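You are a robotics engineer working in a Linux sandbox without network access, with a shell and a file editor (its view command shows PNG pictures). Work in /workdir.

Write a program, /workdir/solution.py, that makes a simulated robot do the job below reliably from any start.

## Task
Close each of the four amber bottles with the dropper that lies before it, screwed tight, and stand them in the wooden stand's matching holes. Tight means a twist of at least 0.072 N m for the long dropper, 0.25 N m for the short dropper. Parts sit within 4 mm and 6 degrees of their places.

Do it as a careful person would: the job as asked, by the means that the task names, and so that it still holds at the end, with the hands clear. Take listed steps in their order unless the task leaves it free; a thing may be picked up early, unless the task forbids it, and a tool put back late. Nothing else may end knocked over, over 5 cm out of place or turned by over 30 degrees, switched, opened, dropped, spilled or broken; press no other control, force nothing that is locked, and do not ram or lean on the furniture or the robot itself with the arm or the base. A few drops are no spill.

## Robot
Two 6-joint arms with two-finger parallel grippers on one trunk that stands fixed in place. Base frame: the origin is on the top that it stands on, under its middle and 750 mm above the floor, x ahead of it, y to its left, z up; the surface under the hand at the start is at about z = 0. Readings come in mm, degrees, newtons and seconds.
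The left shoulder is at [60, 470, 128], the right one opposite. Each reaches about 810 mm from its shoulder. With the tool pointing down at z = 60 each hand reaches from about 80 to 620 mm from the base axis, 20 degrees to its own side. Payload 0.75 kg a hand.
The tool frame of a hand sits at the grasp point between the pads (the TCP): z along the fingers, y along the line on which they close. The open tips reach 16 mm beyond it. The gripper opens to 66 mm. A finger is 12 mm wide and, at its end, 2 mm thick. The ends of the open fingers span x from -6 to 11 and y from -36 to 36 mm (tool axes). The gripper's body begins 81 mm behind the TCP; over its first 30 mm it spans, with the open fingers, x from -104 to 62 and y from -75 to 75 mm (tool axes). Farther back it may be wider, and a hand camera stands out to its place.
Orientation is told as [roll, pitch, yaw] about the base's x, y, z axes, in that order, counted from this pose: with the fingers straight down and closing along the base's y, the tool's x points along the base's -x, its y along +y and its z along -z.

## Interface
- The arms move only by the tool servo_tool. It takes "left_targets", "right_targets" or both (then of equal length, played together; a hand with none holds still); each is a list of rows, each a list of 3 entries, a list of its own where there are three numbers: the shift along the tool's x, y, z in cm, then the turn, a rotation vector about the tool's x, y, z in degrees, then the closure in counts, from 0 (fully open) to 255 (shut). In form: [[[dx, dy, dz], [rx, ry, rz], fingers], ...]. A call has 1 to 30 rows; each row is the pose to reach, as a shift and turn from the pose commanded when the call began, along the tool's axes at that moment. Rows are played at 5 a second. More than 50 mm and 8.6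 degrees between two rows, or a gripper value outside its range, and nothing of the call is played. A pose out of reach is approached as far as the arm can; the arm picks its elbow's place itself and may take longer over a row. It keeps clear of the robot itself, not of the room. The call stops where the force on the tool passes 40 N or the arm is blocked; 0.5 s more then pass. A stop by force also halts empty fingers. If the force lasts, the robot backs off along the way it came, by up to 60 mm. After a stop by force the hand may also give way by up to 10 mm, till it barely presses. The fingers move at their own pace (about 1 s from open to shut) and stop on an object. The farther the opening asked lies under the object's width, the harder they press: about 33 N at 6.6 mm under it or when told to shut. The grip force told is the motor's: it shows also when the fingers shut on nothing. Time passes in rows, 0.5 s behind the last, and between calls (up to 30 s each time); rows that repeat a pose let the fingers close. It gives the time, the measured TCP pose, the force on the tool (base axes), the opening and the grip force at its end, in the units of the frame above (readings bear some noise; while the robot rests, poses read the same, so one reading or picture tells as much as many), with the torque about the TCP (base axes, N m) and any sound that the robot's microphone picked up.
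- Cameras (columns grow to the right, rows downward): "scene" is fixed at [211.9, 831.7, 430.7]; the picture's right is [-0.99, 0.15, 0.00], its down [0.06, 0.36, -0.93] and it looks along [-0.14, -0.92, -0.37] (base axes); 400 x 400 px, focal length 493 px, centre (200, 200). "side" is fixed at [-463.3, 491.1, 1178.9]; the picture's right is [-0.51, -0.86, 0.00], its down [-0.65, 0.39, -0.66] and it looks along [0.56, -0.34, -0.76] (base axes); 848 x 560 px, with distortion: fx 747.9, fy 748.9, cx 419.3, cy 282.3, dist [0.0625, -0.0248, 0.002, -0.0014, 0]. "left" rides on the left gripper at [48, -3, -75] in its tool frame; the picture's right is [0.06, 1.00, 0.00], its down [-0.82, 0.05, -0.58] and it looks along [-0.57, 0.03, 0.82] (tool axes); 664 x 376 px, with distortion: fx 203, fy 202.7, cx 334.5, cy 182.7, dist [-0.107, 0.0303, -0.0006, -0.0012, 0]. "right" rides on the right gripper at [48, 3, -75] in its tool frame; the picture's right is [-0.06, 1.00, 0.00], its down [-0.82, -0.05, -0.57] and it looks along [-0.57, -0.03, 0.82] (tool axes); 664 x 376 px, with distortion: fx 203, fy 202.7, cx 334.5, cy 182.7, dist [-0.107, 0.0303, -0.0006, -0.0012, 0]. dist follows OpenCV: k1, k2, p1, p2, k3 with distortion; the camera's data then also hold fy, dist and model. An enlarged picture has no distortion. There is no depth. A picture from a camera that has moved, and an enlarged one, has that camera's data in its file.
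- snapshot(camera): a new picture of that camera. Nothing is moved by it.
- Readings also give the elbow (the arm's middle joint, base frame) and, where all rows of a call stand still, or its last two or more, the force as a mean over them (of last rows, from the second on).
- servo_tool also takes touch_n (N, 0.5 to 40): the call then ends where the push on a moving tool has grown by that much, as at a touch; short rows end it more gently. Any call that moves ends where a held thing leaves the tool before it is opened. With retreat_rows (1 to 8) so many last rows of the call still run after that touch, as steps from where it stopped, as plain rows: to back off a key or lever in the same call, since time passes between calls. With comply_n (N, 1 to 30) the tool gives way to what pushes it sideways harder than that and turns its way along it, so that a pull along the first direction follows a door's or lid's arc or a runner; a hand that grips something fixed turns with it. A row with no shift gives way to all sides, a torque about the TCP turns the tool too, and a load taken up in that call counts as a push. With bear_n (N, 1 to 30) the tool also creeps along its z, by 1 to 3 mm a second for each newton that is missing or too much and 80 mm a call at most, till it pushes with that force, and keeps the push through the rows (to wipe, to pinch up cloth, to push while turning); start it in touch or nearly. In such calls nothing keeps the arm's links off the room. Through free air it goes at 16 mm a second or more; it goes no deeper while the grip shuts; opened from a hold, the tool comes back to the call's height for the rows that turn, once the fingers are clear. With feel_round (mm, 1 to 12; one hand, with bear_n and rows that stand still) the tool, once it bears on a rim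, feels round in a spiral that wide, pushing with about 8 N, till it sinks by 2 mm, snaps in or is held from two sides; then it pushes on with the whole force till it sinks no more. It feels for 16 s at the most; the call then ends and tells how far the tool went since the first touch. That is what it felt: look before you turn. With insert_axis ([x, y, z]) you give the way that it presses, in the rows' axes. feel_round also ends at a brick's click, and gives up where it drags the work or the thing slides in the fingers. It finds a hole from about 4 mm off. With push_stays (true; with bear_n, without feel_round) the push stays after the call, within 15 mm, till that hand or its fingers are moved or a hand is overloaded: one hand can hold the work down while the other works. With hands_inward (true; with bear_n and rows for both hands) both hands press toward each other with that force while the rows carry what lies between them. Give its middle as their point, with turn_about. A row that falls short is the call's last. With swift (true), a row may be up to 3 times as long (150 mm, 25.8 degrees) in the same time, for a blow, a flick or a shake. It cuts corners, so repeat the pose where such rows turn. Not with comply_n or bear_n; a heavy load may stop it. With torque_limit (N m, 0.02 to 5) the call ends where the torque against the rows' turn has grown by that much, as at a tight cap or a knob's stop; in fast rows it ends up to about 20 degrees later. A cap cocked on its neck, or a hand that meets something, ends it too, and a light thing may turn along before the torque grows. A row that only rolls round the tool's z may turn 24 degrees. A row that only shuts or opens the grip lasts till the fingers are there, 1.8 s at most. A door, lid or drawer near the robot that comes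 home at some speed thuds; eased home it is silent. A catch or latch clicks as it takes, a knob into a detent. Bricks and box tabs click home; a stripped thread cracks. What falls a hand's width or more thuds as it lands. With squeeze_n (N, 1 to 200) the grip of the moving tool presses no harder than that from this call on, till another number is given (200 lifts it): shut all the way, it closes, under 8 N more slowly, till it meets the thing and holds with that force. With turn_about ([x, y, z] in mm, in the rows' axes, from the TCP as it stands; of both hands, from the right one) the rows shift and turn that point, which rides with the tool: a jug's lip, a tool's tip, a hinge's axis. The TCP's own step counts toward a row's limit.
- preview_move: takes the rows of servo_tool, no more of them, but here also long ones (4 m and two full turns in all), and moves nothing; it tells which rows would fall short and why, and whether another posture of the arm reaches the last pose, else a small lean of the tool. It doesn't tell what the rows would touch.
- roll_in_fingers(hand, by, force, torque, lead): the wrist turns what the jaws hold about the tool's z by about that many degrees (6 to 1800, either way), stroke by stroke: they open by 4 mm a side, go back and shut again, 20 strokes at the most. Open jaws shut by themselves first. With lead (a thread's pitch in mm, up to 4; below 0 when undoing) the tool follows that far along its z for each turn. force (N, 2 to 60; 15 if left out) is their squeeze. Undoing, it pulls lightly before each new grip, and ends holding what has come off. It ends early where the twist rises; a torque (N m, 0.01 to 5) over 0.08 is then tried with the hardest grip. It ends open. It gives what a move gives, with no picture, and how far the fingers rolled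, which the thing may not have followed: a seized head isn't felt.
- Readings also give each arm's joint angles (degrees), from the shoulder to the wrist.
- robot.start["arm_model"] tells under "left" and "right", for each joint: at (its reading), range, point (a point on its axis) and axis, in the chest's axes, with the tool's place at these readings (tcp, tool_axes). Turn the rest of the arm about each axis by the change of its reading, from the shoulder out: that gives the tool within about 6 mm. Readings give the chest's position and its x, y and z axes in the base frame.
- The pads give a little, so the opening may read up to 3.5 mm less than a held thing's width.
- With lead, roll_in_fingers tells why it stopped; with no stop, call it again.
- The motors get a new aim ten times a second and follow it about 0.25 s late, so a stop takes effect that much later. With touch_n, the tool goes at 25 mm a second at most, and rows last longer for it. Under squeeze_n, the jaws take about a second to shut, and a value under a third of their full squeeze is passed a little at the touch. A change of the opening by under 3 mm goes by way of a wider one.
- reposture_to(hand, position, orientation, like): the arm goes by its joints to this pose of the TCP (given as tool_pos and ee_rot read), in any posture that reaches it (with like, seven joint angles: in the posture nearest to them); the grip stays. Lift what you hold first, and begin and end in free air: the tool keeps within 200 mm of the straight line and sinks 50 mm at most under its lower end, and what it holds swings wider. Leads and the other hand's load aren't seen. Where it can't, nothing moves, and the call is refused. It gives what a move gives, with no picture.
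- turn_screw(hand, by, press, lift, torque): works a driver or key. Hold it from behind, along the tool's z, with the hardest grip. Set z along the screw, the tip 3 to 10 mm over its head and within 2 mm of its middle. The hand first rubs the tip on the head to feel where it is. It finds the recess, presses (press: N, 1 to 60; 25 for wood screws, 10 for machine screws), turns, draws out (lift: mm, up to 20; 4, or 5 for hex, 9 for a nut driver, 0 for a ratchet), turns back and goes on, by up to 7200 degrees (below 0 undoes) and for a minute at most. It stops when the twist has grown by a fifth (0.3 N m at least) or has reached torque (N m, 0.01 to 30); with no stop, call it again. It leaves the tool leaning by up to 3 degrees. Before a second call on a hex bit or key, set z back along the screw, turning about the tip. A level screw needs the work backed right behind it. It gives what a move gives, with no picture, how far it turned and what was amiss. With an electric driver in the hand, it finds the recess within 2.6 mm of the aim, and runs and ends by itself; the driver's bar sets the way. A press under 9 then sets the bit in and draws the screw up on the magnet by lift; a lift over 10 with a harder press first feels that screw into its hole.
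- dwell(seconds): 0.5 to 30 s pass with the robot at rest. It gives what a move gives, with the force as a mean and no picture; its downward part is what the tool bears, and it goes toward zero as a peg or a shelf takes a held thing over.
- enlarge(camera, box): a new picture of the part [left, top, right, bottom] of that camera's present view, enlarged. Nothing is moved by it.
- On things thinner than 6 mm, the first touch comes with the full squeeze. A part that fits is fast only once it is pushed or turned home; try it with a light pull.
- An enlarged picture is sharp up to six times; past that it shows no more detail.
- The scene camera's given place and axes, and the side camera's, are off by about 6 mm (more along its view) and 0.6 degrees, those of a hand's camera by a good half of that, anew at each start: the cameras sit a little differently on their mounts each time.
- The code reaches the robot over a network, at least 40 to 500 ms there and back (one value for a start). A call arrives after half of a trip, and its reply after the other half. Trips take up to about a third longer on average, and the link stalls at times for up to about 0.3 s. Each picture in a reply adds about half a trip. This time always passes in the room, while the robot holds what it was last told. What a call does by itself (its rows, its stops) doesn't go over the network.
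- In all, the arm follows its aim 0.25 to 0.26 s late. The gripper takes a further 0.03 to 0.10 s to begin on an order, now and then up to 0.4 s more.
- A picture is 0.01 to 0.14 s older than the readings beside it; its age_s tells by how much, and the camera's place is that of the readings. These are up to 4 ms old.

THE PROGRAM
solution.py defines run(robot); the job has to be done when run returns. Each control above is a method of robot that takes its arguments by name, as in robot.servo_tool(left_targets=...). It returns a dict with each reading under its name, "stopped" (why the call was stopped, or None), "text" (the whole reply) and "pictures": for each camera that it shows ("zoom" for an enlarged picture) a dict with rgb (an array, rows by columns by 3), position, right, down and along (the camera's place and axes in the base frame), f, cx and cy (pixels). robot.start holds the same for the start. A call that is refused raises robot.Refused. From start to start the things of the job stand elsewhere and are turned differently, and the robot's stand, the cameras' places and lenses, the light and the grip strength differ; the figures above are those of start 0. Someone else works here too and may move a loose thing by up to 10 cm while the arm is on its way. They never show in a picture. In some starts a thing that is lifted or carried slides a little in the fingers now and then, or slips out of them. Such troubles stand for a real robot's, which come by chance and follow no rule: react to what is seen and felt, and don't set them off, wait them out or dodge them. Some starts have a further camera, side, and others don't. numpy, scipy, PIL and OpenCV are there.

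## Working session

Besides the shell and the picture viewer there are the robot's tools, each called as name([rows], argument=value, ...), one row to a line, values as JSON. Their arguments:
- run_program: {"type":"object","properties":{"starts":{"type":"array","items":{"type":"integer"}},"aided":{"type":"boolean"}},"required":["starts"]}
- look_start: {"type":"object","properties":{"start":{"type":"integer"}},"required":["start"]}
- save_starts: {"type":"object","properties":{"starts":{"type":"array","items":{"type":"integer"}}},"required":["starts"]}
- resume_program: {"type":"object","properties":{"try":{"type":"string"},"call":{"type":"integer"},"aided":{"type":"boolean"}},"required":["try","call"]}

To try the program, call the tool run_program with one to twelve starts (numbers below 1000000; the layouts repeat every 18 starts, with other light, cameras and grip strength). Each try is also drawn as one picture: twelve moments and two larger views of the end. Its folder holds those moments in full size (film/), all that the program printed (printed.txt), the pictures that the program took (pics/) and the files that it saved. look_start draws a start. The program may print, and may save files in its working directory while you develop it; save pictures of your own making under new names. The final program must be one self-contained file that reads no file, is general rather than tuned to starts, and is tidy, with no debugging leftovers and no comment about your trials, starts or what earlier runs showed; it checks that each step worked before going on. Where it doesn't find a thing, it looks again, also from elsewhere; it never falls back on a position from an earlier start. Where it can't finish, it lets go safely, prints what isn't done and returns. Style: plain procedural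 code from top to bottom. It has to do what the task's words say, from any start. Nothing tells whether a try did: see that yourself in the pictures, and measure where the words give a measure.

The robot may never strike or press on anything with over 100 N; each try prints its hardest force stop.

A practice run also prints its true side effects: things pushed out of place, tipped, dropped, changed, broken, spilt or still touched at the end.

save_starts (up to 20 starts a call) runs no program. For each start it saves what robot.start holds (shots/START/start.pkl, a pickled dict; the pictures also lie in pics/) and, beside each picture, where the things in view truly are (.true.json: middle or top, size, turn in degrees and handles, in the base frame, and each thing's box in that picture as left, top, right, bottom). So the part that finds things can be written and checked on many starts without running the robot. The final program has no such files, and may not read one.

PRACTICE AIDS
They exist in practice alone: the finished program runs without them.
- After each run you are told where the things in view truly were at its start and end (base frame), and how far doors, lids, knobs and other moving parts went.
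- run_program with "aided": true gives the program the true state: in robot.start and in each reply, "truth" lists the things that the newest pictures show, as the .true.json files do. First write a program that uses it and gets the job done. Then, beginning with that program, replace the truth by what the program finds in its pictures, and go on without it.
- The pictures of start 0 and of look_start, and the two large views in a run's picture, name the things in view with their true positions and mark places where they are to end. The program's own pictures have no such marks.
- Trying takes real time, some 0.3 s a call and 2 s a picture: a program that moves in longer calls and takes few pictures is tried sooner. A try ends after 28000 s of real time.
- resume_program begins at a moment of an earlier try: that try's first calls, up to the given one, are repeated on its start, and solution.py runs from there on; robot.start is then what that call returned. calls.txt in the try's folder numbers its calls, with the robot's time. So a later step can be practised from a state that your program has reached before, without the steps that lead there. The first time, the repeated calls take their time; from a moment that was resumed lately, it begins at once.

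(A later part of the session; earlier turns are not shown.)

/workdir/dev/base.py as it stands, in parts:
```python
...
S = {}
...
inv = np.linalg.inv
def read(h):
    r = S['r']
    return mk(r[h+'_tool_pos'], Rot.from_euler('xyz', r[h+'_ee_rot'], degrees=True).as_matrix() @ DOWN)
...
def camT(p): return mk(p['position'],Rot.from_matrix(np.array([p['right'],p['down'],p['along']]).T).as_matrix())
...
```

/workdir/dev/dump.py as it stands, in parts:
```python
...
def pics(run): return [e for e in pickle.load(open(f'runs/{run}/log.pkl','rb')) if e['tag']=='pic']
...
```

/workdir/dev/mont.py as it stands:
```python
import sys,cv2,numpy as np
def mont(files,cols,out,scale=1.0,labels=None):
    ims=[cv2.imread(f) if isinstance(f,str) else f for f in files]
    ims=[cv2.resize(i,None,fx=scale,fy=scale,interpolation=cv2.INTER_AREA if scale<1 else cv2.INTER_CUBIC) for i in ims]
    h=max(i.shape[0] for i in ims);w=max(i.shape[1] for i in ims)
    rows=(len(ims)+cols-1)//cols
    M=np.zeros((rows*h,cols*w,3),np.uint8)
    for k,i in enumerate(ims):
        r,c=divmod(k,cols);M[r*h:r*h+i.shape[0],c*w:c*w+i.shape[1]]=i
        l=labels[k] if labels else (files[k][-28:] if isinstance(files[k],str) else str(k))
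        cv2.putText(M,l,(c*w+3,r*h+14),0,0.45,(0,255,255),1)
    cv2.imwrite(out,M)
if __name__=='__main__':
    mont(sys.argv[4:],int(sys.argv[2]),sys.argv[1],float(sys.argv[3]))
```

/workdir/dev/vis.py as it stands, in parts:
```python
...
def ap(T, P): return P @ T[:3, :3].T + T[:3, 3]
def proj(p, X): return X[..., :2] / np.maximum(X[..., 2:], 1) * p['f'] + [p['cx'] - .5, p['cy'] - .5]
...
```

```bash
cd /workdir; cat dev/vis.py; cat dev/e4.py; cat dev/dump.py; cat dev/lay.py
```

```text
from base import *
from scipy.optimize import least_squares
from scipy.ndimage import map_coordinates, gaussian_filter1d
def bottle_profile(R, H, heel, sh_h, sh_w, ring=9.8, neck=8.2):
    a = np.radians(np.linspace(0, 90, 5))
    foot = np.c_[R - heel + heel * np.sin(a), heel - heel * np.cos(a)]
    top = H - 18.5
    sh = np.c_[R - sh_w + sh_w * np.cos(a), top - sh_h + sh_h * np.sin(a)]
    return np.vstack([[0, 0], foot, sh, [[ring, H - 16.5], [ring, H - 14.5], [neck, H - 13.5], [neck, H - .6], [neck - .6, H], [0, H]]])
PROF = dict(squat=bottle_profile(14, 56.5, 2.5, 6, 5.5), slim=bottle_profile(12.5, 58, 2.5, 4.5, 4), large=bottle_profile(21, 111, 3, 12, 12.5),
    cap=np.array([[0, 0], [10, 0], [10.5, .7], [10.5, 16.5], [9.6, 17.6], [7.8, 17.7], [7.6, 19.5], [5.3, 20.3], [5.3, 27], [6.2, 34], [6.2, 37.5], [5.3, 40], [3, 41.3], [0, 41.6]]))
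def ap(T, P): return P @ T[:3, :3].T + T[:3, 3]
def proj(p, X): return X[..., :2] / np.maximum(X[..., 2:], 1) * p['f'] + [p['cx'] - .5, p['cy'] - .5]
def outline(prof, T, gap=1.0):
    """points of the outer silhouette (object frame) and a second point a little along the outward normal"""
    c = inv(T)[:3, 3]; d = np.hypot(c[0], c[1]) + 1e-6; phi = np.arctan2(c[1], c[0])
    r, z = prof.T; L = np.hypot(np.diff(r), np.diff(z)); nr, nz = np.diff(z) / L, -np.diff(r) / L
    out = []
    for i in range(len(L)):
        if nr[i] > 1e-3:
            ct = (nr[i] * r[i] - nz[i] * (c[2] - z[i])) / (nr[i] * d)
            if abs(ct) < 1:
                n = int(L[i] / gap) + 1; t = (np.arange(n) + .5) / n
                for th in (np.arccos(ct), -np.arccos(ct)):
                    out.append(np.c_[r[i] + t * (r[i + 1] - r[i]), z[i] + t * (z[i + 1] - z[i]), np.full(n, th), np.full(n, nr[i]), np.full(n, nz[i])])
        if i and nr[i - 1] * nz[i] - nz[i - 1] * nr[i] > 0:
            th = np.linspace(-np.pi, np.pi, int(6.28 * r[i] / gap) + 4, endpoint=False)
            a, b = [nr[k] * (d * np.cos(th) - r[i]) + nz[k] * (c[2] - z[i]) for k in (i - 1, i)]
            k = a * b < 0; w = a[k] / (a[k] - b[k])
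            out.append(np.c_[np.full(k.sum(), r[i]), np.full(k.sum(), z[i]), th[k], nr[i - 1] * (1 - w) + nr[i] * w, nz[i - 1] * (1 - w) + nz[i] * w])
    o = np.vstack(out); th = o[:, 2] + phi
    P = np.c_[o[:, 0] * np.cos(th), o[:, 0] * np.sin(th), o[:, 1]]
    N = np.c_[o[:, 3] * np.cos(th), o[:, 3] * np.sin(th), o[:, 4]]; N /= np.linalg.norm(N, axis=1)[:, None]
    ray = P - c; ray /= np.linalg.norm(ray, axis=1)[:, None]
    Q = (P + .3 * N)[:, None] + ray[:, None] * np.linspace(-z[-1], z[-1], 161)[None, :, None]
    free = (np.hypot(Q[..., 0], Q[..., 1]) >= np.interp(Q[..., 2], z, r, 0, 0)).all(1)
    return P[free], N[free]
def feature(p, kind):
    g = cv2.GaussianBlur(p['rgb'].astype(np.float32), (0, 0), .7)
    if kind == 'cap': return -g.mean(2), g.mean(2)
    return (g[..., 0] - g[..., 2]) / (g.sum(2) + 30), g.mean(2)
def edges(F, V, uv, n, reach, kind):
    s = np.arange(-reach - 4, reach + 4.01, .5); Q = uv[:, None] + n[:, None] * s[None, :, None]
    f = map_coordinates(F, [Q[..., 1], Q[..., 0]], order=1, mode='nearest')
    v = map_coordinates(V, [Q[..., 1], Q[..., 0]], order=1, mode='nearest')
    inn, out = f[:, :-14], f[:, 14:]; mid = s[7:-7]
    if kind == 'cap':
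        score = (inn - out) / (4 - out) * np.clip((-out - 10) / 15, 0, 1) * np.clip((35 + inn) / 15, 0, 1); least = .3
        g = -np.gradient(f, axis=1)[:, 7:-7]
    else:
        base = np.median(F)
        h = np.clip(f - base, -1, .13)
        score = (h[:, :-14] - h[:, 14:]); least = .035
        g = -np.gradient(h, axis=1)[:, 7:-7]
    g = np.maximum(g, 0)
    k = (score * gaussian_filter1d(g, 1.5, axis=1) ** .5 * np.exp(-.5 * (mid / (1.5 * reach)) ** 2)).argmax(1); i = np.arange(len(k))
    w = g ** 2 * (np.abs(mid[None] - mid[k][:, None]) <= 2) + 1e-12
    off = (w * mid).sum(1) / w.sum(1)
    H, W = F.shape; e = uv + n * off[:, None]
    ok = (score[i, k] > least) & (e[:, 0] > 3) & (e[:, 1] > 3) & (e[:, 0] < W - 4) & (e[:, 1] < H - 4)
    return off, ok, v[:, 14:][i, k]
def fit(p, kind, T, reaches=(40, 25, 15, 8, 5, 3, 3), tilt_sd=5, pos_sd=10, prof=None, dark_ok=False):
    prof = PROF[kind] if prof is None else prof
    F, V = feature(p, kind); T0 = T.copy(); mid = np.array([0, 0, prof[-1, 1] / 2])
    for reach in reaches:
        P, N = outline(prof, T); uv = proj(p, ap(T, P)); n = proj(p, ap(T, P + .1 * N)) - uv
        X = ap(T, P); n = (N @ T[:3, :3].T)[:, :2]; n /= np.linalg.norm(n, axis=1)[:, None]
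        off, ok, vout = edges(F, V, uv, n, reach, kind)
        if kind != 'cap' and not dark_ok: ok &= vout > 25
        tgt = uv + n * off[:, None]
        def TT(x): return T @ mk(mid + x[:3], rv([x[3], x[4], 0])) @ mk(-mid, np.eye(3))
        sc = max(.5, reach / 6); w = np.ones(ok.sum())
        def res(x):
            A = TT(x)
            e = ((proj(p, ap(A, P[ok])) - tgt[ok]) * n[ok]).sum(1)
            return np.r_[e * w / sc / 3, (ap(A, mid) - ap(T0, mid)) / pos_sd, np.degrees(A[:3, 2] - T0[:3, 2]) / tilt_sd], e
        x = np.zeros(5)
        for it in range(6):
            r0, e = res(x); w = 1 / np.sqrt(1 + (e / sc / (4 if it < 2 else 2)) ** 2); r0, e = res(x)
            Jm = np.array([(res(x + dx)[0] - r0) / .01 for dx in np.eye(5) * .01]).T
            x = x - np.linalg.solve(Jm.T @ Jm, Jm.T @ r0)
        e = res(x)[1]; T = TT(x)
    return T, dict(P=P, N=N, uv=uv, n=n, tgt=tgt, ok=ok, e=e, good=(np.abs(e) < 1.5).sum() / len(P), sd=np.sqrt(np.diag(inv(Jm.T @ Jm))))
def draw(p, info, scale=2, gamma=.7):
    im = cv2.resize((255 * (p['rgb'][..., ::-1] / 255.) ** gamma).astype(np.uint8), None, fx=scale, fy=scale, interpolation=cv2.INTER_CUBIC)
    for u, t, o in zip(info['uv'], info['tgt'], info['ok']):
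        cv2.circle(im, tuple(np.clip((u + .5) * scale, -1e4, 1e4).astype(int).tolist()), 1, (0, 255, 0) if o and np.linalg.norm(u - t) < 1.5 else (0, 0, 255), -1)
    return im
def coarse(p, kind, T, prof=None, span=25):
    """shift T sideways and in depth till its silhouette covers the mask best"""
    prof = PROF[kind] if prof is None else prof
    F, V = feature(p, kind)
    M = (V < 22).astype(np.float32) if kind == 'cap' else (F - np.median(F) > .06).astype(np.float32)
    best = (-1e9, T); mid = ap(T, np.array([0, 0, prof[-1, 1] / 2])); pad = int(span * p['f'] / mid[2] / 4)
    M = cv2.resize(M, None, fx=.25, fy=.25, interpolation=cv2.INTER_AREA) - .5
    for k in (.86, .93, 1, 1.07, 1.15):
        A = mk(mid * (k - 1), np.eye(3)) @ T
        m = silhouette(p, prof, A, .25); b = cv2.dilate(m, np.ones((7, 7)))
        sc = cv2.matchTemplate(cv2.copyMakeBorder(M, pad, pad, pad, pad, cv2.BORDER_CONSTANT, value=0), (2 * m - b).astype(np.float32), cv2.TM_CCORR)
        _, v, _, at = cv2.minMaxLoc(sc)
        if v > best[0]: best = (v, mk(np.r_[(np.array(at) - pad) * 4 * mid[2] * k / p['f'], 0], np.eye(3)) @ A)
    return best[1]
def silhouette(p, prof, T, scale=1):
    th = np.linspace(0, 2 * np.pi, 24, endpoint=False)
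    uv = proj(p, ap(T, np.stack([prof[:, :1] * np.cos(th), prof[:, :1] * np.sin(th), prof[:, 1:] + 0 * th], -1))) * scale
    m = np.zeros(np.round(np.array(p['rgb'].shape[:2]) * scale).astype(int), np.float32)
    for a, b in zip(uv, uv[1:]): cv2.fillConvexPoly(m, cv2.convexHull(np.clip(np.vstack([a, b]) * 8, -1e5, 1e5).astype(np.int32)), 1., shift=3)
    return m
def along(p, z):
    z = np.array(z, float); z /= np.linalg.norm(z); x = np.cross([0.3, 1, .1] if abs(z[1]) < .9 else [1, 0, 0], z); x /= np.linalg.norm(x)
    return mk(p, np.array([x, np.cross(z, x), z]).T)
def truth_T(t):
    if 'bottle' in t['name']: return t['name'].split()[0], mk(np.r_[t['centre'][:2], 0], np.eye(3))
    a = np.radians(t['yaw'] + 90); e = np.radians(90 - t['tilt']); d = np.array([np.cos(a) * np.cos(e), np.sin(a) * np.cos(e), -np.sin(e)])
    return 'cap', along(np.array(t['centre']) + d * (41.6 - t['size'][2] / 2), -d)
HULL=np.array([[0,y,16] for y in(-36,36)]+[[x,y,-85] for x in(-25,25) for y in(-78,78)]+[[62,0,-75],[-104,0,-105],[-104,0,-145],[0,0,-200],[0,0,-160]],float)
def okq(h,q):
    lim=np.array(S['model'][h]['range'])[J]
    if np.any(q<lim[:,0]+6) or np.any(q>lim[:,1]-6) or q[2]>150 or q[2]<30: return False
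    T=fk(h,q); P=HULL@T[:3,:3].T+T[:3,3]; s=1 if h=='left' else -1
    return P[:,2].min()>140 and not np.any((P[:,0]>365)&(P[:,2]<330)&(P[:,1]>-90)) and not np.any((P[:,0]>450)&(P[:,2]<250)) and np.hypot(P[:,0]+30,P[:,1]).min()>140 and (P[:,1]*s).min()>-200 and np.hypot(P[:,0]-60,P[:,1]-470*s).min()>150
def qmove(h,q1):
    q0=ik(h,S['cmd'][h],joints(h))
    for n in range(1, 200):
        P = [fk(h, q0 + (q1 - q0) * k / n) for k in range(n + 1)]
        if all(np.linalg.norm(a[:3, 3] - b[:3, 3]) < 40 and np.linalg.norm(vec(a[:3, :3].T @ b[:3, :3])) < 8.3 for a, b in zip(P, P[1:])): break
    t=S['r']['clock']; play(h,P[1:]+P[-1:]*3)
    print(h,q0.round(),q1.round(),'err',(joints(h)-q1).round(1),n,round(S['r']['clock']-t,1),file=open('moves.txt','a'))
def run(robot):
    setup(robot)
    try: main()
    finally: save()
def main():
    rng=np.random.default_rng(1)
    things=[t for t in S['robot'].start['truth'] if 'dropper' in t['name'] or 'stand' in t['name']]
    for h in('right','left'):
        A=S['cmd'][h].copy(); A[2,3]=300; line(h,A)
    for h in('right','left'):
        s=1 if h=='left' else -1; jmove(h,mk([300,470*s,300],orient(0,90))); shot(h,[240,95,430,200],'fing')
    for h in('right','left'):
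        s=1 if h=='left' else -1; n=0
        while n<22:
            q0=joints(h)
            for tries in range(20000):
                q=np.array([rng.uniform(10,80),rng.uniform(-40,35),rng.uniform(40,140),rng.uniform(-170,170) if n%3==2 else rng.uniform(-40,40),rng.uniform(15,110) if n<15 else rng.uniform(-70,-15),rng.uniform(-160,160)])
                if n==15: q[3]=0
                if n==14: q[3]=0
                if not okq(h,q): continue
                T=fk(h,q); seen=[]
                for t in things:
                    x=(inv(T)@np.r_[t['centre'],1])[:3]-[48,0,-75]
                    a=np.degrees(np.arctan2(x[0],x[2])); b=np.degrees(np.arctan2(x[1],np.hypot(x[0],x[2])))
                    if np.linalg.norm(x)<(330 if n<15 else 450) and (-15<a<-4 and abs(b)<35 or -45<a<-4 and abs(b)<9): seen.append(t)
                if seen and all(okq(h,q0+(q-q0)*k/15) for k in range(1,15)): break
            else: n+=1; continue
            qmove(h,q); n+=1
            for t in seen[:3]: zoom_at(h,t['centre'],90 if 'stand' in t['name'] else 60,t['name']+str(t['centre']))
        q=joints(h); q[3]=0; qmove(h,np.array([q[0],-25,85,0,q[4],0])); qmove(h,np.array([0,-25,95,0,100,0.]))
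import sys,pickle; sys.path.insert(0,'dev')
from mont import mont
def pics(run): return [e for e in pickle.load(open(f'runs/{run}/log.pkl','rb')) if e['tag']=='pic']
if __name__=='__main__':
    P=pics(sys.argv[1]); idx=eval(sys.argv[2]) if len(sys.argv)>2 else range(len(P))
    mont([P[i]['pic']['rgb'][...,::-1].copy() for i in idx],int(sys.argv[3]) if len(sys.argv)>3 else 3,'pics/m1.png',float(sys.argv[4]) if len(sys.argv)>4 else 0.8,[f"{i} {P[i]['cam']} {P[i]['name']}" for i in idx])
import json,glob,pickle,numpy as np
for s in range(18):
    d=pickle.load(open(f'shots/{s}/start.pkl','rb'))
    th={}
    for f in glob.glob(f'shots/{s}/pics/*.true.json'):
        for t in json.load(open(f))['things']:
            th[(t['name'],tuple(t['centre']))]=t
    print('==',s,'L',d['left_tool_pos'],'R',d['right_tool_pos'],{c:(p['rgb'].shape[:2],np.round(p['position']).tolist(),round(p['f'])) for c,p in d['pictures'].items() if c in('scene','side')})
    print('  shoulders',d['arm_model']['left']['point'][1],d['arm_model']['right']['point'][1],d['chest position'],d['chest axes'][0])
    for k in sorted(th):
        t=th[k]
        if 'dropper' in k[0] or 'stand' in k[0]: print('  ',k[0],t['centre'],t.get('size'),t.get('yaw'),t.get('tilt'))
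    print('   others:',[(k[0],[int(x) for x in k[1]]) for k in sorted(th) if not('dropper' in k[0] or 'stand' in k[0])])
```

View /workdir/start0/pics/000_side.png

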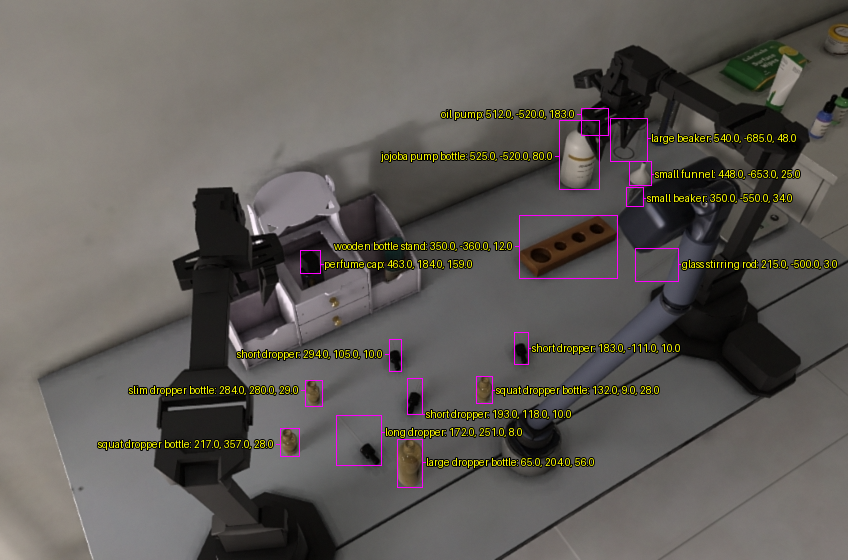

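```bash
cd /workdir; cat > dev/lay2.py <<'E'
import json,glob,pickle,numpy as np
L={}
for s in range(18):
    th={}
    for f in glob.glob(f'shots/{s}/pics/*.true.json'):
        for t in json.load(open(f))['things']:
            th[(t['name'],tuple(t['centre']))]=t
    L[s]=list(th.values())
    d=pickle.load(open(f'shots/{s}/start.pkl','rb'))
    B=[(t['name'].split()[0][:2],int(t['centre'][0]),int(t['centre'][1])) for t in L[s] if 'dropper bottle' in t['name']]
    D=[(t['name'][0]+str(int(t['size'][2])),int(t['centre'][0]),int(t['centre'][1]),int((t['yaw']+90+180)%360-180)) for t in L[s] if t['name'].endswith('dropper')]
    st=[t['centre'][:2] for t in L[s] if 'stand' in t['name']]
    print(s,'side' in d['pictures'],' '.join('%s(%d,%d)'%b for b in sorted(B,key=lambda b:-b[2])),'|',' '.join('%s(%d,%d,%d)'%b for b in sorted(D,key=lambda b:-b[2])),st)
pickle.dump(L,open('dev/layouts.pkl','wb'))
print([t for t in L[0] if 'stand' in t['name'] or 'slim' in t['name'] or 'long' in t['name']])
E
python3 dev/lay2.py; python3 -c "
import json
d=json.load(open('/workdir/shots/0/pics/000_side.true.json'));print({k:v for k,v in d.items() if k!='things'}); print([t['name'] for t in d['things']])"
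```

```text
0 True sq(217,357) sl(284,280) la(65,204) sq(132,9) | l129(172,251,10) s76(193,118,-47) s75(294,105,-18) s75(183,-111,-21) [[350.0, -360.0]]
1 True la(98,310) sl(266,245) sq(406,10) sq(245,-72) | l129(220,323,-26) s76(380,272,-46) s75(362,186,-16) s75(284,-4,-16) [[400.0, -260.0]]
2 True sl(332,443) la(186,357) sq(177,-15) sq(385,-140) | l129(280,299,5) s76(305,228,-37) s75(253,114,-16) s75(341,-64,-37) []
3 True la(279,344) sl(272,188) sq(272,111) sq(228,-56) | l129(221,271,-11) s76(366,243,-14) s75(235,110,-25) s75(284,-100,-40) []
4 True la(179,351) sl(189,127) sq(203,-61) sq(293,-106) | l129(134,300,-45) s76(281,212,-22) s75(270,108,-23) s75(376,-92,3) []
5 True la(272,415) sl(96,198) sq(352,62) sq(101,59) | l129(267,348,-24) s76(226,205,-9) s75(271,93,-26) s75(169,-104,-13) []
6 True sl(277,443) la(196,395) sq(152,49) sq(164,-18) | l129(227,334,3) s76(224,240,-39) s75(237,92,-15) s75(195,-100,-20) []
7 True sl(237,418) sq(419,273) la(166,202) sq(195,6) | l129(238,315,1) s76(320,248,-31) s75(325,168,-29) s75(300,11,19) []
8 True la(255,432) sl(65,278) sq(83,54) sq(119,-148) | l129(228,318,17) s76(214,158,5) s75(171,61,0) s75(136,-94,-43) []
9 True la(262,491) sq(130,272) sq(296,110) sl(133,103) | l129(250,411,14) s76(257,264,-45) s75(250,180,-1) s75(397,-5,-4) [[350.0, -260.0]]
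10 True sl(216,175) la(132,72) sq(403,15) sq(265,3) | s76(330,274,-45) l129(187,250,13) s75(384,153,-37) s75(355,58,22) [[400.0, -310.0]]
11 True la(347,448) sq(164,174) sl(214,166) sq(403,116) | l129(296,398,-34) s76(360,251,-49) s75(312,166,-8) s75(328,8,12) [[400.0, -310.0]]
12 True sl(179,419) la(212,327) sq(216,228) sq(145,50) | l129(285,408,-6) s76(290,330,-31) s75(292,208,-21) s75(246,38,17) []
13 True sl(352,447) la(185,246) sq(412,-29) sq(304,-90) | l129(248,365,8) s76(285,256,-66) s75(197,56,9) s75(332,30,1) []
14 True la(256,440) sl(361,2) sq(335,-59) sq(148,-60) | l129(229,363,-33) s76(226,217,-19) s75(316,121,-16) s75(255,-60,7) []
15 True la(222,493) sq(252,264) sl(148,63) sq(288,5) | l129(275,397,-13) s76(207,172,5) s75(353,156,-17) s75(364,-8,-31) [[400.0, -310.0]]
16 True la(198,280) sl(297,55) sq(110,38) sq(303,-120) | l129(235,379,16) s76(392,241,-38) s75(198,48,4) s75(250,-22,16) [[400.0, -310.0]]
17 True la(421,425) sl(207,220) sq(311,-41) sq(88,-46) | l129(298,366,-22) s76(307,201,-42) s75(161,55,8) s75(262,36,-44) []
[{'name': 'slim dropper bottle', 'centre': [284.0, 280.0, 29.0], 'size': [25.0, 25.0, 58.0], 'yaw': -142.0, 'tilt': 0, 'foot_top_z': [0.0, 58.0], 'box': [265, 57, 287, 75]}, {'name': 'long dropper', 'centre': [172.0, 251.0, 8.0], 'size': [21.0, 21.0, 129.0], 'yaw': -80.0, 'tilt': 85, 'foot_top_z': [-12.0, 28.0], 'box': [204, -120, 261, 35]}, {'name': 'wooden bottle stand', 'centre': [350.0, -360.0, 12.0], 'size': [214.0, 64.0, 24.0], 'yaw': -90.0, 'tilt': 0, 'foot_top_z': [0.0, 24.0], 'box': [-565, 45, 22, 154]}]
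{'time_s': 0.0}
['large dropper bottle', 'slim dropper bottle', 'squat dropper bottle', 'squat dropper bottle', 'long dropper', 'short dropper', 'short dropper', 'short dropper', 'oil pump', 'jojoba pump bottle', 'small beaker', 'wooden bottle stand', 'small funnel', 'glass stirring rod', 'perfume cap', 'large beaker']
```

View /workdir/start0/pics/000_left.png

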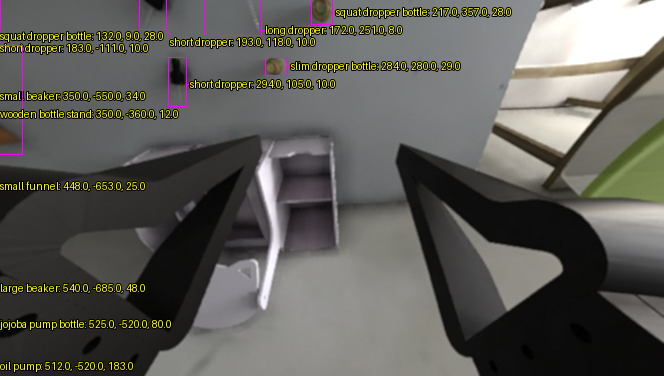

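```bash
cd /workdir; df -h . | tail -1; ls runs/006_start0 runs/006_start0/pics | head -24; cat runs/006_start0/pics/$(ls runs/006_start0/pics | grep json | sed -n 8p); head -12 runs/006_start0/calls.txt | cut -c1-200; cat dev/mont.py; python3 - <<'E'
import sys; sys.path.insert(0,'dev')
from dump import *
ims=[]
for r in ['006_start0','006_start10','006_start16']:
    try:
        P=[e for e in pics(r) if e['name']=='fing']
    except Exception as ex: print(r,ex); continue
    ims+= [(255*(e['pic']['rgb'][...,::-1]/255.)**.6).astype('uint8') for e in P]
    print({k:v for k,v in P[0]['pic'].items() if k!='rgb'})
mont(ims,2,'pics/m1.png',0.9,[str(i) for i in range(len(ims))])
E
```

```text
/dev/vda        252G  1.9G   80G   3% /
runs/006_start0:
calls.txt
film
film.png
log.pkl
moves.txt
pics
printed.txt
solution.py

runs/006_start0/pics:
000_left.json
000_left.png
000_right.json
000_right.png
000_scene.json
000_scene.png
000_side.json
000_side.png
004_zoom.json
004_zoom.png
007_zoom.json
007_zoom.png
009_zoom.json
{"position": [178.6, 24.0, 262.3], "right": [0.7316, 0.58, 0.3583], "down": [0.4524, -0.8062, 0.3813], "along": [0.5101, -0.1169, -0.8521], "f": 564.2, "cx": 737.6, "cy": 505.2, "age_s": 0.114}1 1.4 s servo_tool
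2 2.4 s servo_tool
3 3.7 s servo_tool
4 3.8 s enlarge
5 5.1 s servo_tool
6 5.2 s enlarge
7 7.7 s servo_tool
8 7.8 s enlarge
9 11.5 s servo_tool
10 11.6 s enlarge
11 11.8 s enlarge
12 16.2 s servo_tool
import sys,cv2,numpy as np
def mont(files,cols,out,scale=1.0,labels=None):
    ims=[cv2.imread(f) if isinstance(f,str) else f for f in files]
    ims=[cv2.resize(i,None,fx=scale,fy=scale,interpolation=cv2.INTER_AREA if scale<1 else cv2.INTER_CUBIC) for i in ims]
    h=max(i.shape[0] for i in ims);w=max(i.shape[1] for i in ims)
    rows=(len(ims)+cols-1)//cols
    M=np.zeros((rows*h,cols*w,3),np.uint8)
    for k,i in enumerate(ims):
        r,c=divmod(k,cols);M[r*h:r*h+i.shape[0],c*w:c*w+i.shape[1]]=i
        l=labels[k] if labels else (files[k][-28:] if isinstance(files[k],str) else str(k))
        cv2.putText(M,l,(c*w+3,r*h+14),0,0.45,(0,255,255),1)
    cv2.imwrite(out,M)
if __name__=='__main__':
    mont(sys.argv[4:],int(sys.argv[2]),sys.argv[1],float(sys.argv[3]))
{'position': array([ 252.6, -466.3,  374.9]), 'right': array([ 6.37e-02,  9.98e-01, -3.00e-04]), 'down': array([ 0.8191, -0.0521,  0.5712]), 'along': array([ 0.5701, -0.0366, -0.8208]), 'f': 680.8, 'cx': 329.3, 'cy': 311.9, 'age_s': 0.119}
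{'position': array([ 253.6, -468.9,  372.4]), 'right': array([0.0611, 0.9981, 0.0074]), 'down': array([ 0.8219, -0.0545,  0.567 ]), 'along': array([ 0.5663, -0.0286, -0.8238]), 'f': 680.8, 'cx': 329.3, 'cy': 311.9, 'age_s': 0.035}Traceback (most recent call last):
  File "<stdin>", line 9, in <module>
IndexError: list index out of range
```

View /workdir/pics/m1.png

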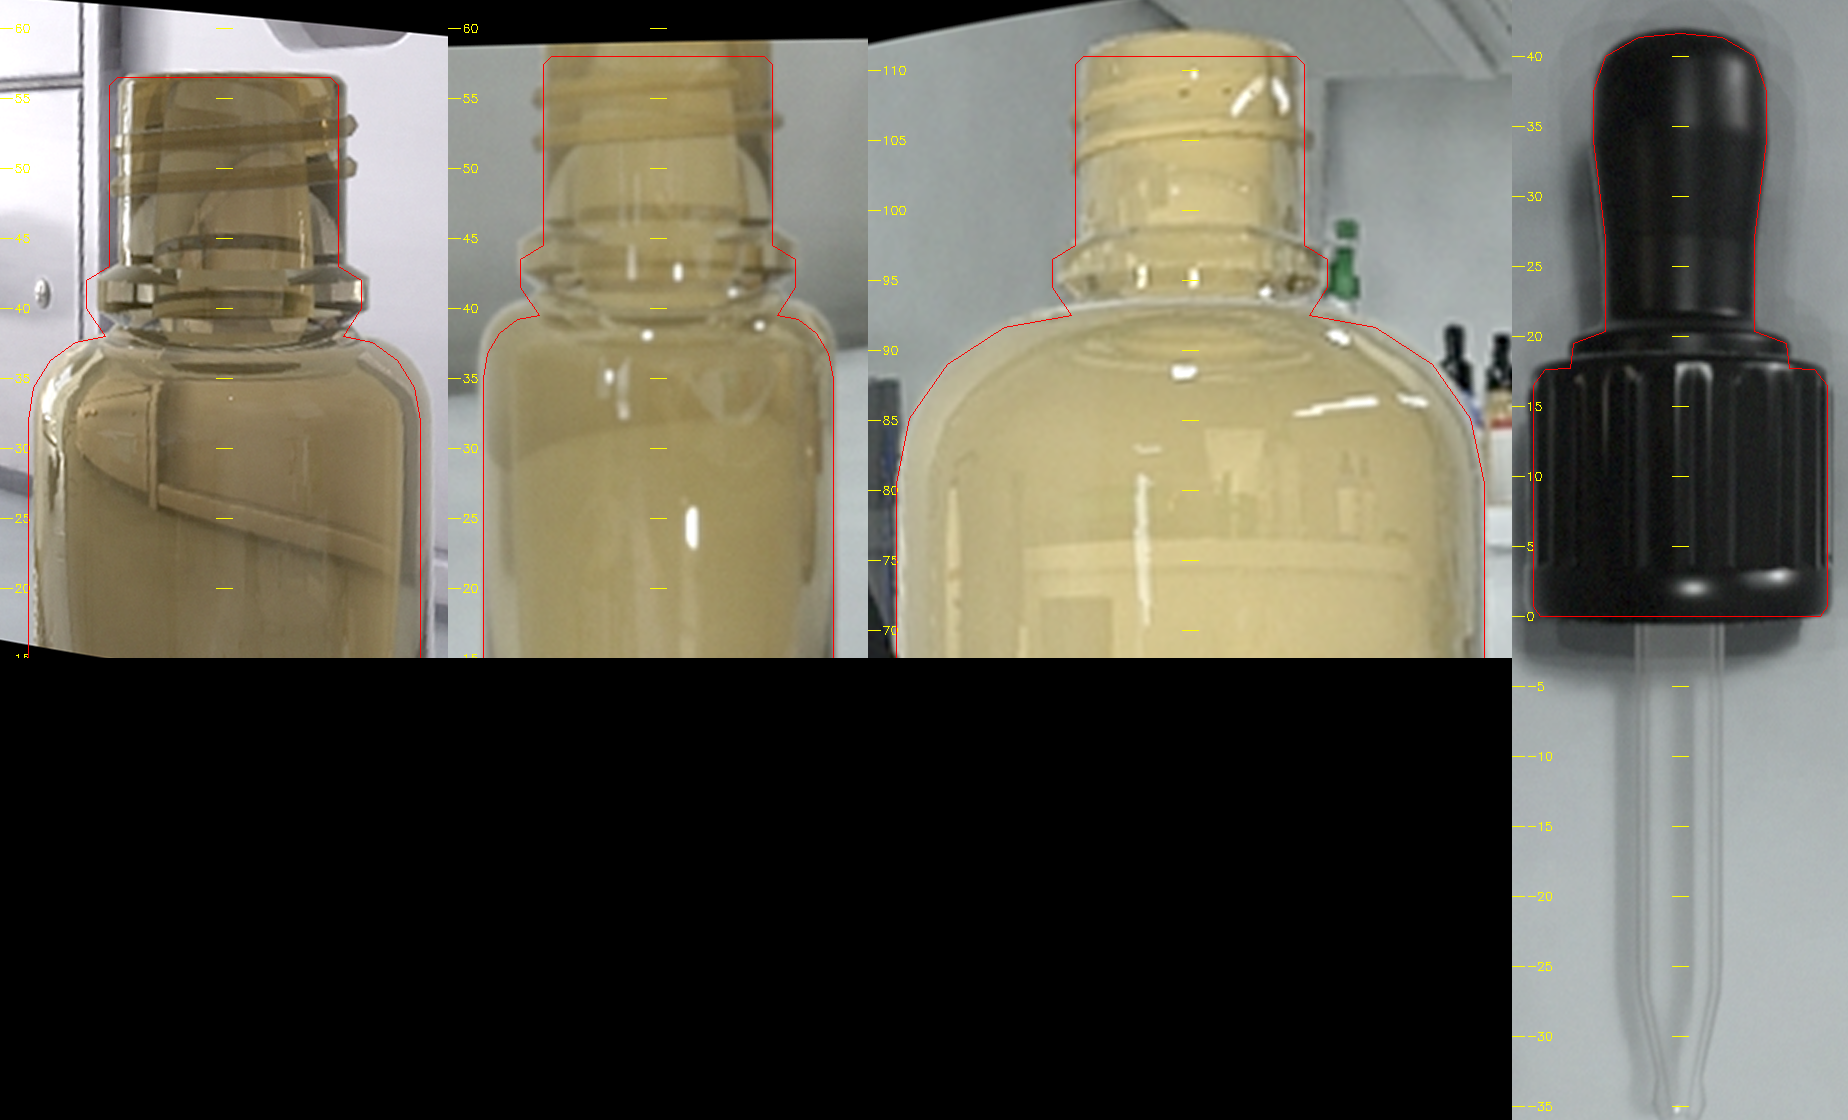

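```bash
cd /workdir; python3 - <<'E'
import sys; sys.path.insert(0,'dev')
from dump import *
ims=[]
for r in ['006_start0','006_start10']:
    P=[e for e in pics(r) if e['name']=='fing']
    ims+= [(255*(e['pic']['rgb'][...,::-1]/255.)**.6).astype('uint8') for e in P]
mont(ims,2,'pics/m1.png',0.9,[str(i) for i in range(len(ims))])
E
```

```text
(no output)
```

View /workdir/pics/m1.png

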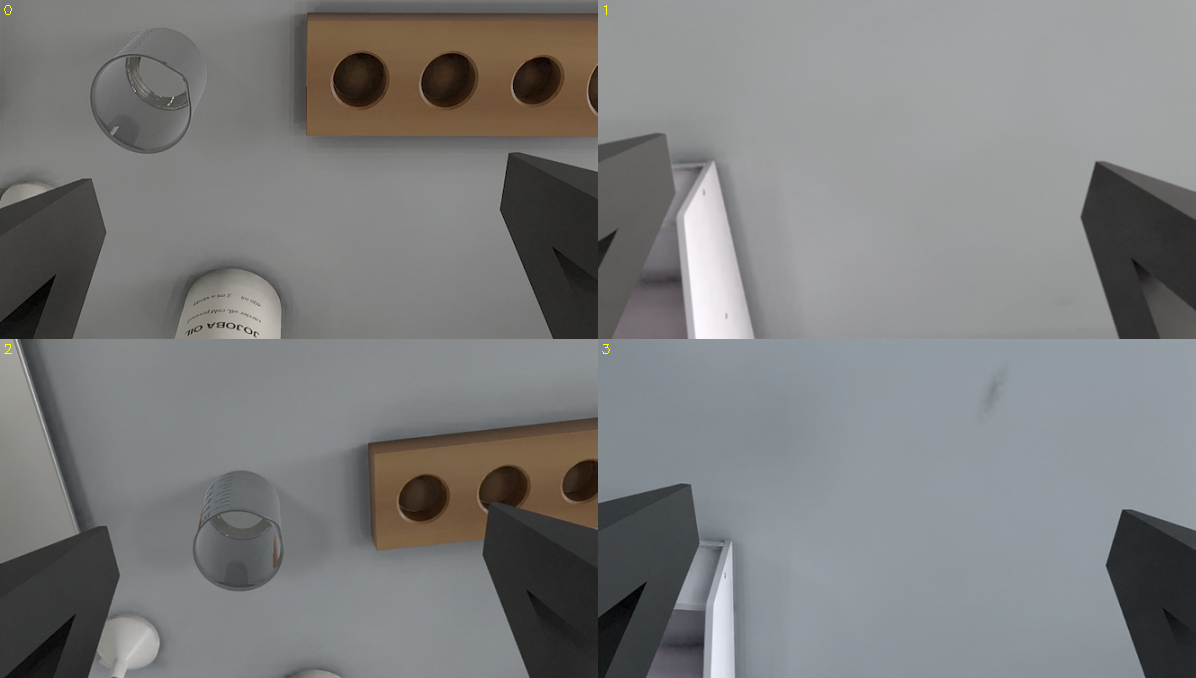

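```bash
cd /workdir; cat > dev/a8.py <<'E'
import sys; sys.path.insert(0,'dev')
from vis import *
from dump import pics
from mont import mont
import glob
obs=[]
for r in ['006_start0','006_start10','004_start0','004_start9','004_start11']:
    for e in pics(r):
        if 'fing' in e['name']:
            h=e['cam']; S['r']=e['r']; M=inv(read(h))@camT(e['pic'])
            print(r,h,e['box'],e['r'][h+'_gripper_width'],M[:3,3].round(1),M[:3,:3].T.round(3).tolist())
            if e['r'][h+'_gripper_width']>60: obs.append((h,e['pic'],M,e['r'][h+'_gripper_width']))
# start pictures: nominal mounts
for s in range(0,18,3):
    d=pickle.load(open(f'shots/{s}/start.pkl','rb')); S['r']=d
    for h in('left','right'):
        p=d['pictures'][h]; M=inv(read(h))@camT(p); print(s,h,M[:3,3].round(1),M[:3,2].round(3),p['f'],p['cx'],p['cy'],p['rgb'].shape,np.round(p.get('dist',0),3))
pickle.dump(obs,open('dev/fing.pkl','wb'))
E
python3 dev/a8.py
```

```text
006_start0 right [240, 95, 430, 200] 65.8 [ 48.7   3.3 -74.3] [[-0.062, 0.998, 0.0], [-0.818, -0.051, -0.573], [-0.572, -0.036, 0.82]]
006_start0 left [240, 95, 430, 200] 66.0 [ 48.9  -3.  -74.3] [[0.057, 0.998, -0.0], [-0.818, 0.047, -0.574], [-0.573, 0.033, 0.819]]
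006_start10 right [240, 95, 430, 200] 66.0 [ 47.4   2.3 -73.8] [[-0.059, 0.998, 0.001], [-0.817, -0.048, -0.575], [-0.574, -0.035, 0.818]]
006_start10 left [240, 95, 430, 200] 65.8 [ 48.1  -2.8 -74.5] [[0.06, 0.998, 0.001], [-0.817, 0.05, -0.574], [-0.573, 0.033, 0.819]]
004_start0 right [230, 90, 430, 200] 65.8 [ 48.2   3.8 -75.2] [[-0.062, 0.998, -0.001], [-0.817, -0.051, -0.574], [-0.573, -0.035, 0.819]]
004_start0 left [230, 90, 430, 200] 66.0 [ 48.4  -3.3 -74.4] [[0.058, 0.998, -0.002], [-0.816, 0.046, -0.576], [-0.575, 0.035, 0.818]]
004_start9 right [230, 90, 430, 200] 66.1 [ 47.6   2.2 -75. ] [[-0.06, 0.998, -0.0], [-0.817, -0.049, -0.574], [-0.573, -0.035, 0.819]]
004_start9 left [230, 90, 430, 200] 65.9 [ 47.9  -2.4 -74.6] [[0.06, 0.998, -0.001], [-0.817, 0.048, -0.574], [-0.573, 0.035, 0.819]]
004_start11 right [230, 90, 430, 200] 66.0 [ 48.3   2.2 -75.1] [[-0.061, 0.998, 0.001], [-0.816, -0.049, -0.576], [-0.574, -0.036, 0.818]]
004_start11 left [230, 90, 430, 200] 66.1 [ 47.6  -2.4 -74.3] [[0.058, 0.998, 0.0], [-0.817, 0.048, -0.575], [-0.574, 0.033, 0.818]]
0 left [ 48.4  -3.3 -74.5] [-0.574  0.034  0.818] 203.0 334.5 182.7 (376, 664, 3) [-0.107  0.03  -0.001 -0.001  0.   ]
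0 right [ 48.2   3.8 -75.2] [-0.573 -0.035  0.819] 203.0 334.5 182.7 (376, 664, 3) [-0.107  0.03  -0.001 -0.001  0.   ]
3 left [ 48.4  -3.3 -74.6] [-0.574  0.034  0.818] 203.0 334.5 182.7 (376, 664, 3) [-0.107  0.03  -0.001 -0.001  0.   ]
3 right [ 47.7   3.7 -75.1] [-0.574 -0.034  0.818] 203.0 334.5 182.7 (376, 664, 3) [-0.107  0.03  -0.001 -0.001  0.   ]
6 left [ 47.9  -3.1 -74.6] [-0.574  0.033  0.818] 203.0 334.5 182.7 (376, 664, 3) [-0.107  0.03  -0.001 -0.001  0.   ]
6 right [ 48.1   3.5 -75.2] [-0.575 -0.035  0.817] 203.0 334.5 182.7 (376, 664, 3) [-0.107  0.03  -0.001 -0.001  0.   ]
9 left [ 48.   -2.4 -74.7] [-0.573  0.035  0.819] 203.0 334.5 182.7 (376, 664, 3) [-0.107  0.03  -0.001 -0.001  0.   ]
9 right [ 47.6   2.2 -75. ] [-0.573 -0.035  0.819] 203.0 334.5 182.7 (376, 664, 3) [-0.107  0.03  -0.001 -0.001  0.   ]
12 left [ 48.3  -2.7 -74.6] [-0.574  0.033  0.818] 203.0 334.5 182.7 (376, 664, 3) [-0.107  0.03  -0.001 -0.001  0.   ]
12 right [ 47.6   2.5 -75. ] [-0.573 -0.035  0.819] 203.0 334.5 182.7 (376, 664, 3) [-0.107  0.03  -0.001 -0.001  0.   ]
15 left [ 48.3  -2.5 -74.9] [-0.573  0.036  0.819] 203.0 334.5 182.7 (376, 664, 3) [-0.107  0.03  -0.001 -0.001  0.   ]
15 right [ 47.5   2.6 -75.2] [-0.574 -0.034  0.818] 203.0 334.5 182.7 (376, 664, 3) [-0.107  0.03  -0.001 -0.001  0.   ]
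```

```bash
cd /workdir; cat > dev/a9.py <<'E'
import sys; sys.path.insert(0,'dev')
from vis import *
from mont import mont
obs=pickle.load(open('dev/fing.pkl','rb'))
def model(m,w):
    xa,xb,z,k1,k2,m2,t=m
    P=[];N=[]
    for s in(-1,1):
        y=s*w/2
        segs=[((xa,y,z),(xb,y,z)),((xb,y,z),(xb-k1*20,y,z-20)),((xa+k2*14,y+s*(t+m2*14),z-14),(xa,y+s*t,z))]
        for a,b in segs:
            a=np.array(a);b=np.array(b)
            for u in np.linspace(.12,.88,12): P.append(a+(b-a)*u); N.append((b-a)*s)
    return np.array(P),np.array(N)
def project(p,M,P): return proj(p,ap(inv(M),P))
def search(p,uv,n,reach):
    F=np.log(cv2.GaussianBlur(p['rgb'].astype(np.float32).mean(2),(0,0),.8)+8)
    s=np.arange(-reach,reach+.1,.5); Q=uv[:,None]+n[:,None]*s[None,:,None]
    f=map_coordinates(F,[Q[...,1],Q[...,0]],order=1,mode='nearest'); g=np.maximum(np.gradient(f,axis=1),0)
    k=g.argmax(1); w=g**2*(abs(s[None]-s[k][:,None])<=2)+1e-12
    return (w*s).sum(1)/w.sum(1)
m=np.array([6,-6,16,.2,.2,.4,2.]); T=np.zeros((len(obs),3))
for reach in(30,20,10,6,4,3):
    D=[]
    for (h,p,M,w),t in zip(obs,T):
        Mt=M.copy();Mt[:3,3]+=t; P,N=model(m,w); uv=project(p,Mt,P); d=project(p,Mt,P+.01*N)-uv; n=np.c_[-d[:,1],d[:,0]]; n/=np.linalg.norm(n,axis=1)[:,None]
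        D.append((uv+n*search(p,uv,n,reach)[:,None],n))
    def res(x):
        r=[]
        for (h,p,M,w),t,(tg,n) in zip(obs,x[7:].reshape(-1,3),D):
            Mt=M.copy();Mt[:3,3]+=t; r.append(((project(p,Mt,model(x[:7],w)[0])-tg)*n).sum(1))
        return np.r_[np.concatenate(r),x[7:]/4,(x[0]+x[1])*10,(x[2]-16)*10]
    x=least_squares(res,np.r_[m,T.ravel()],loss='cauchy',f_scale=max(.5,reach/8)).x; m=x[:7];T=x[7:].reshape(-1,3)
    print(reach,m.round(3),np.median(abs(res(x))).round(2))
print(T.round(1),T.mean(0).round(2),T.std(0).round(2))
ims=[]
for (h,p,M,w),t in list(zip(obs,T))[2:8]:
    Mt=M.copy();Mt[:3,3]+=t; im=(255*(p['rgb'][...,::-1]/255.)**.6).astype('uint8').copy()
    for u in project(p,Mt,model(m,w)[0]): cv2.circle(im,(int(u[0]+.5),int(u[1]+.5)),1,(0,255,0),-1)
    ims.append(im[100:])
mont(ims,2,'pics/m1.png',.9)
E
python3 dev/a9.py
```

```text
30 [ 5.743 -5.732 15.992  0.158 -0.032  1.117 -2.684] 0.85
20 [ 3.767 -3.762 15.993  0.166  0.33   0.18   8.391] 0.6
10 [ 4.218 -4.213 15.994  0.166  0.258  0.322  6.109] 0.47
6 [ 4.576 -4.573 15.995  0.17   0.22   0.402  3.973] 0.34
4 [ 4.684 -4.682 15.997  0.172  0.176  0.532  3.486] 0.29
3 [ 4.644 -4.642 15.997  0.172  0.175  0.537  3.773] 0.28
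[[-3.  -1.   0.9]
 [-3.1  1.3  4.9]
 [ 3.5  0.6 -6.9]
 [-4.8 -1.7  3.6]
 [-2.3 -1.6  1.9]
 [-5.3  2.5  2. ]
 [-4.7  0.5 -1.4]
 [-1.5 -2.3  0.6]
 [-3.8 -0.6  3.1]
 [-2.4  2.9  3.7]] [-2.75  0.07  1.23] [2.38 1.7  3.21]
```

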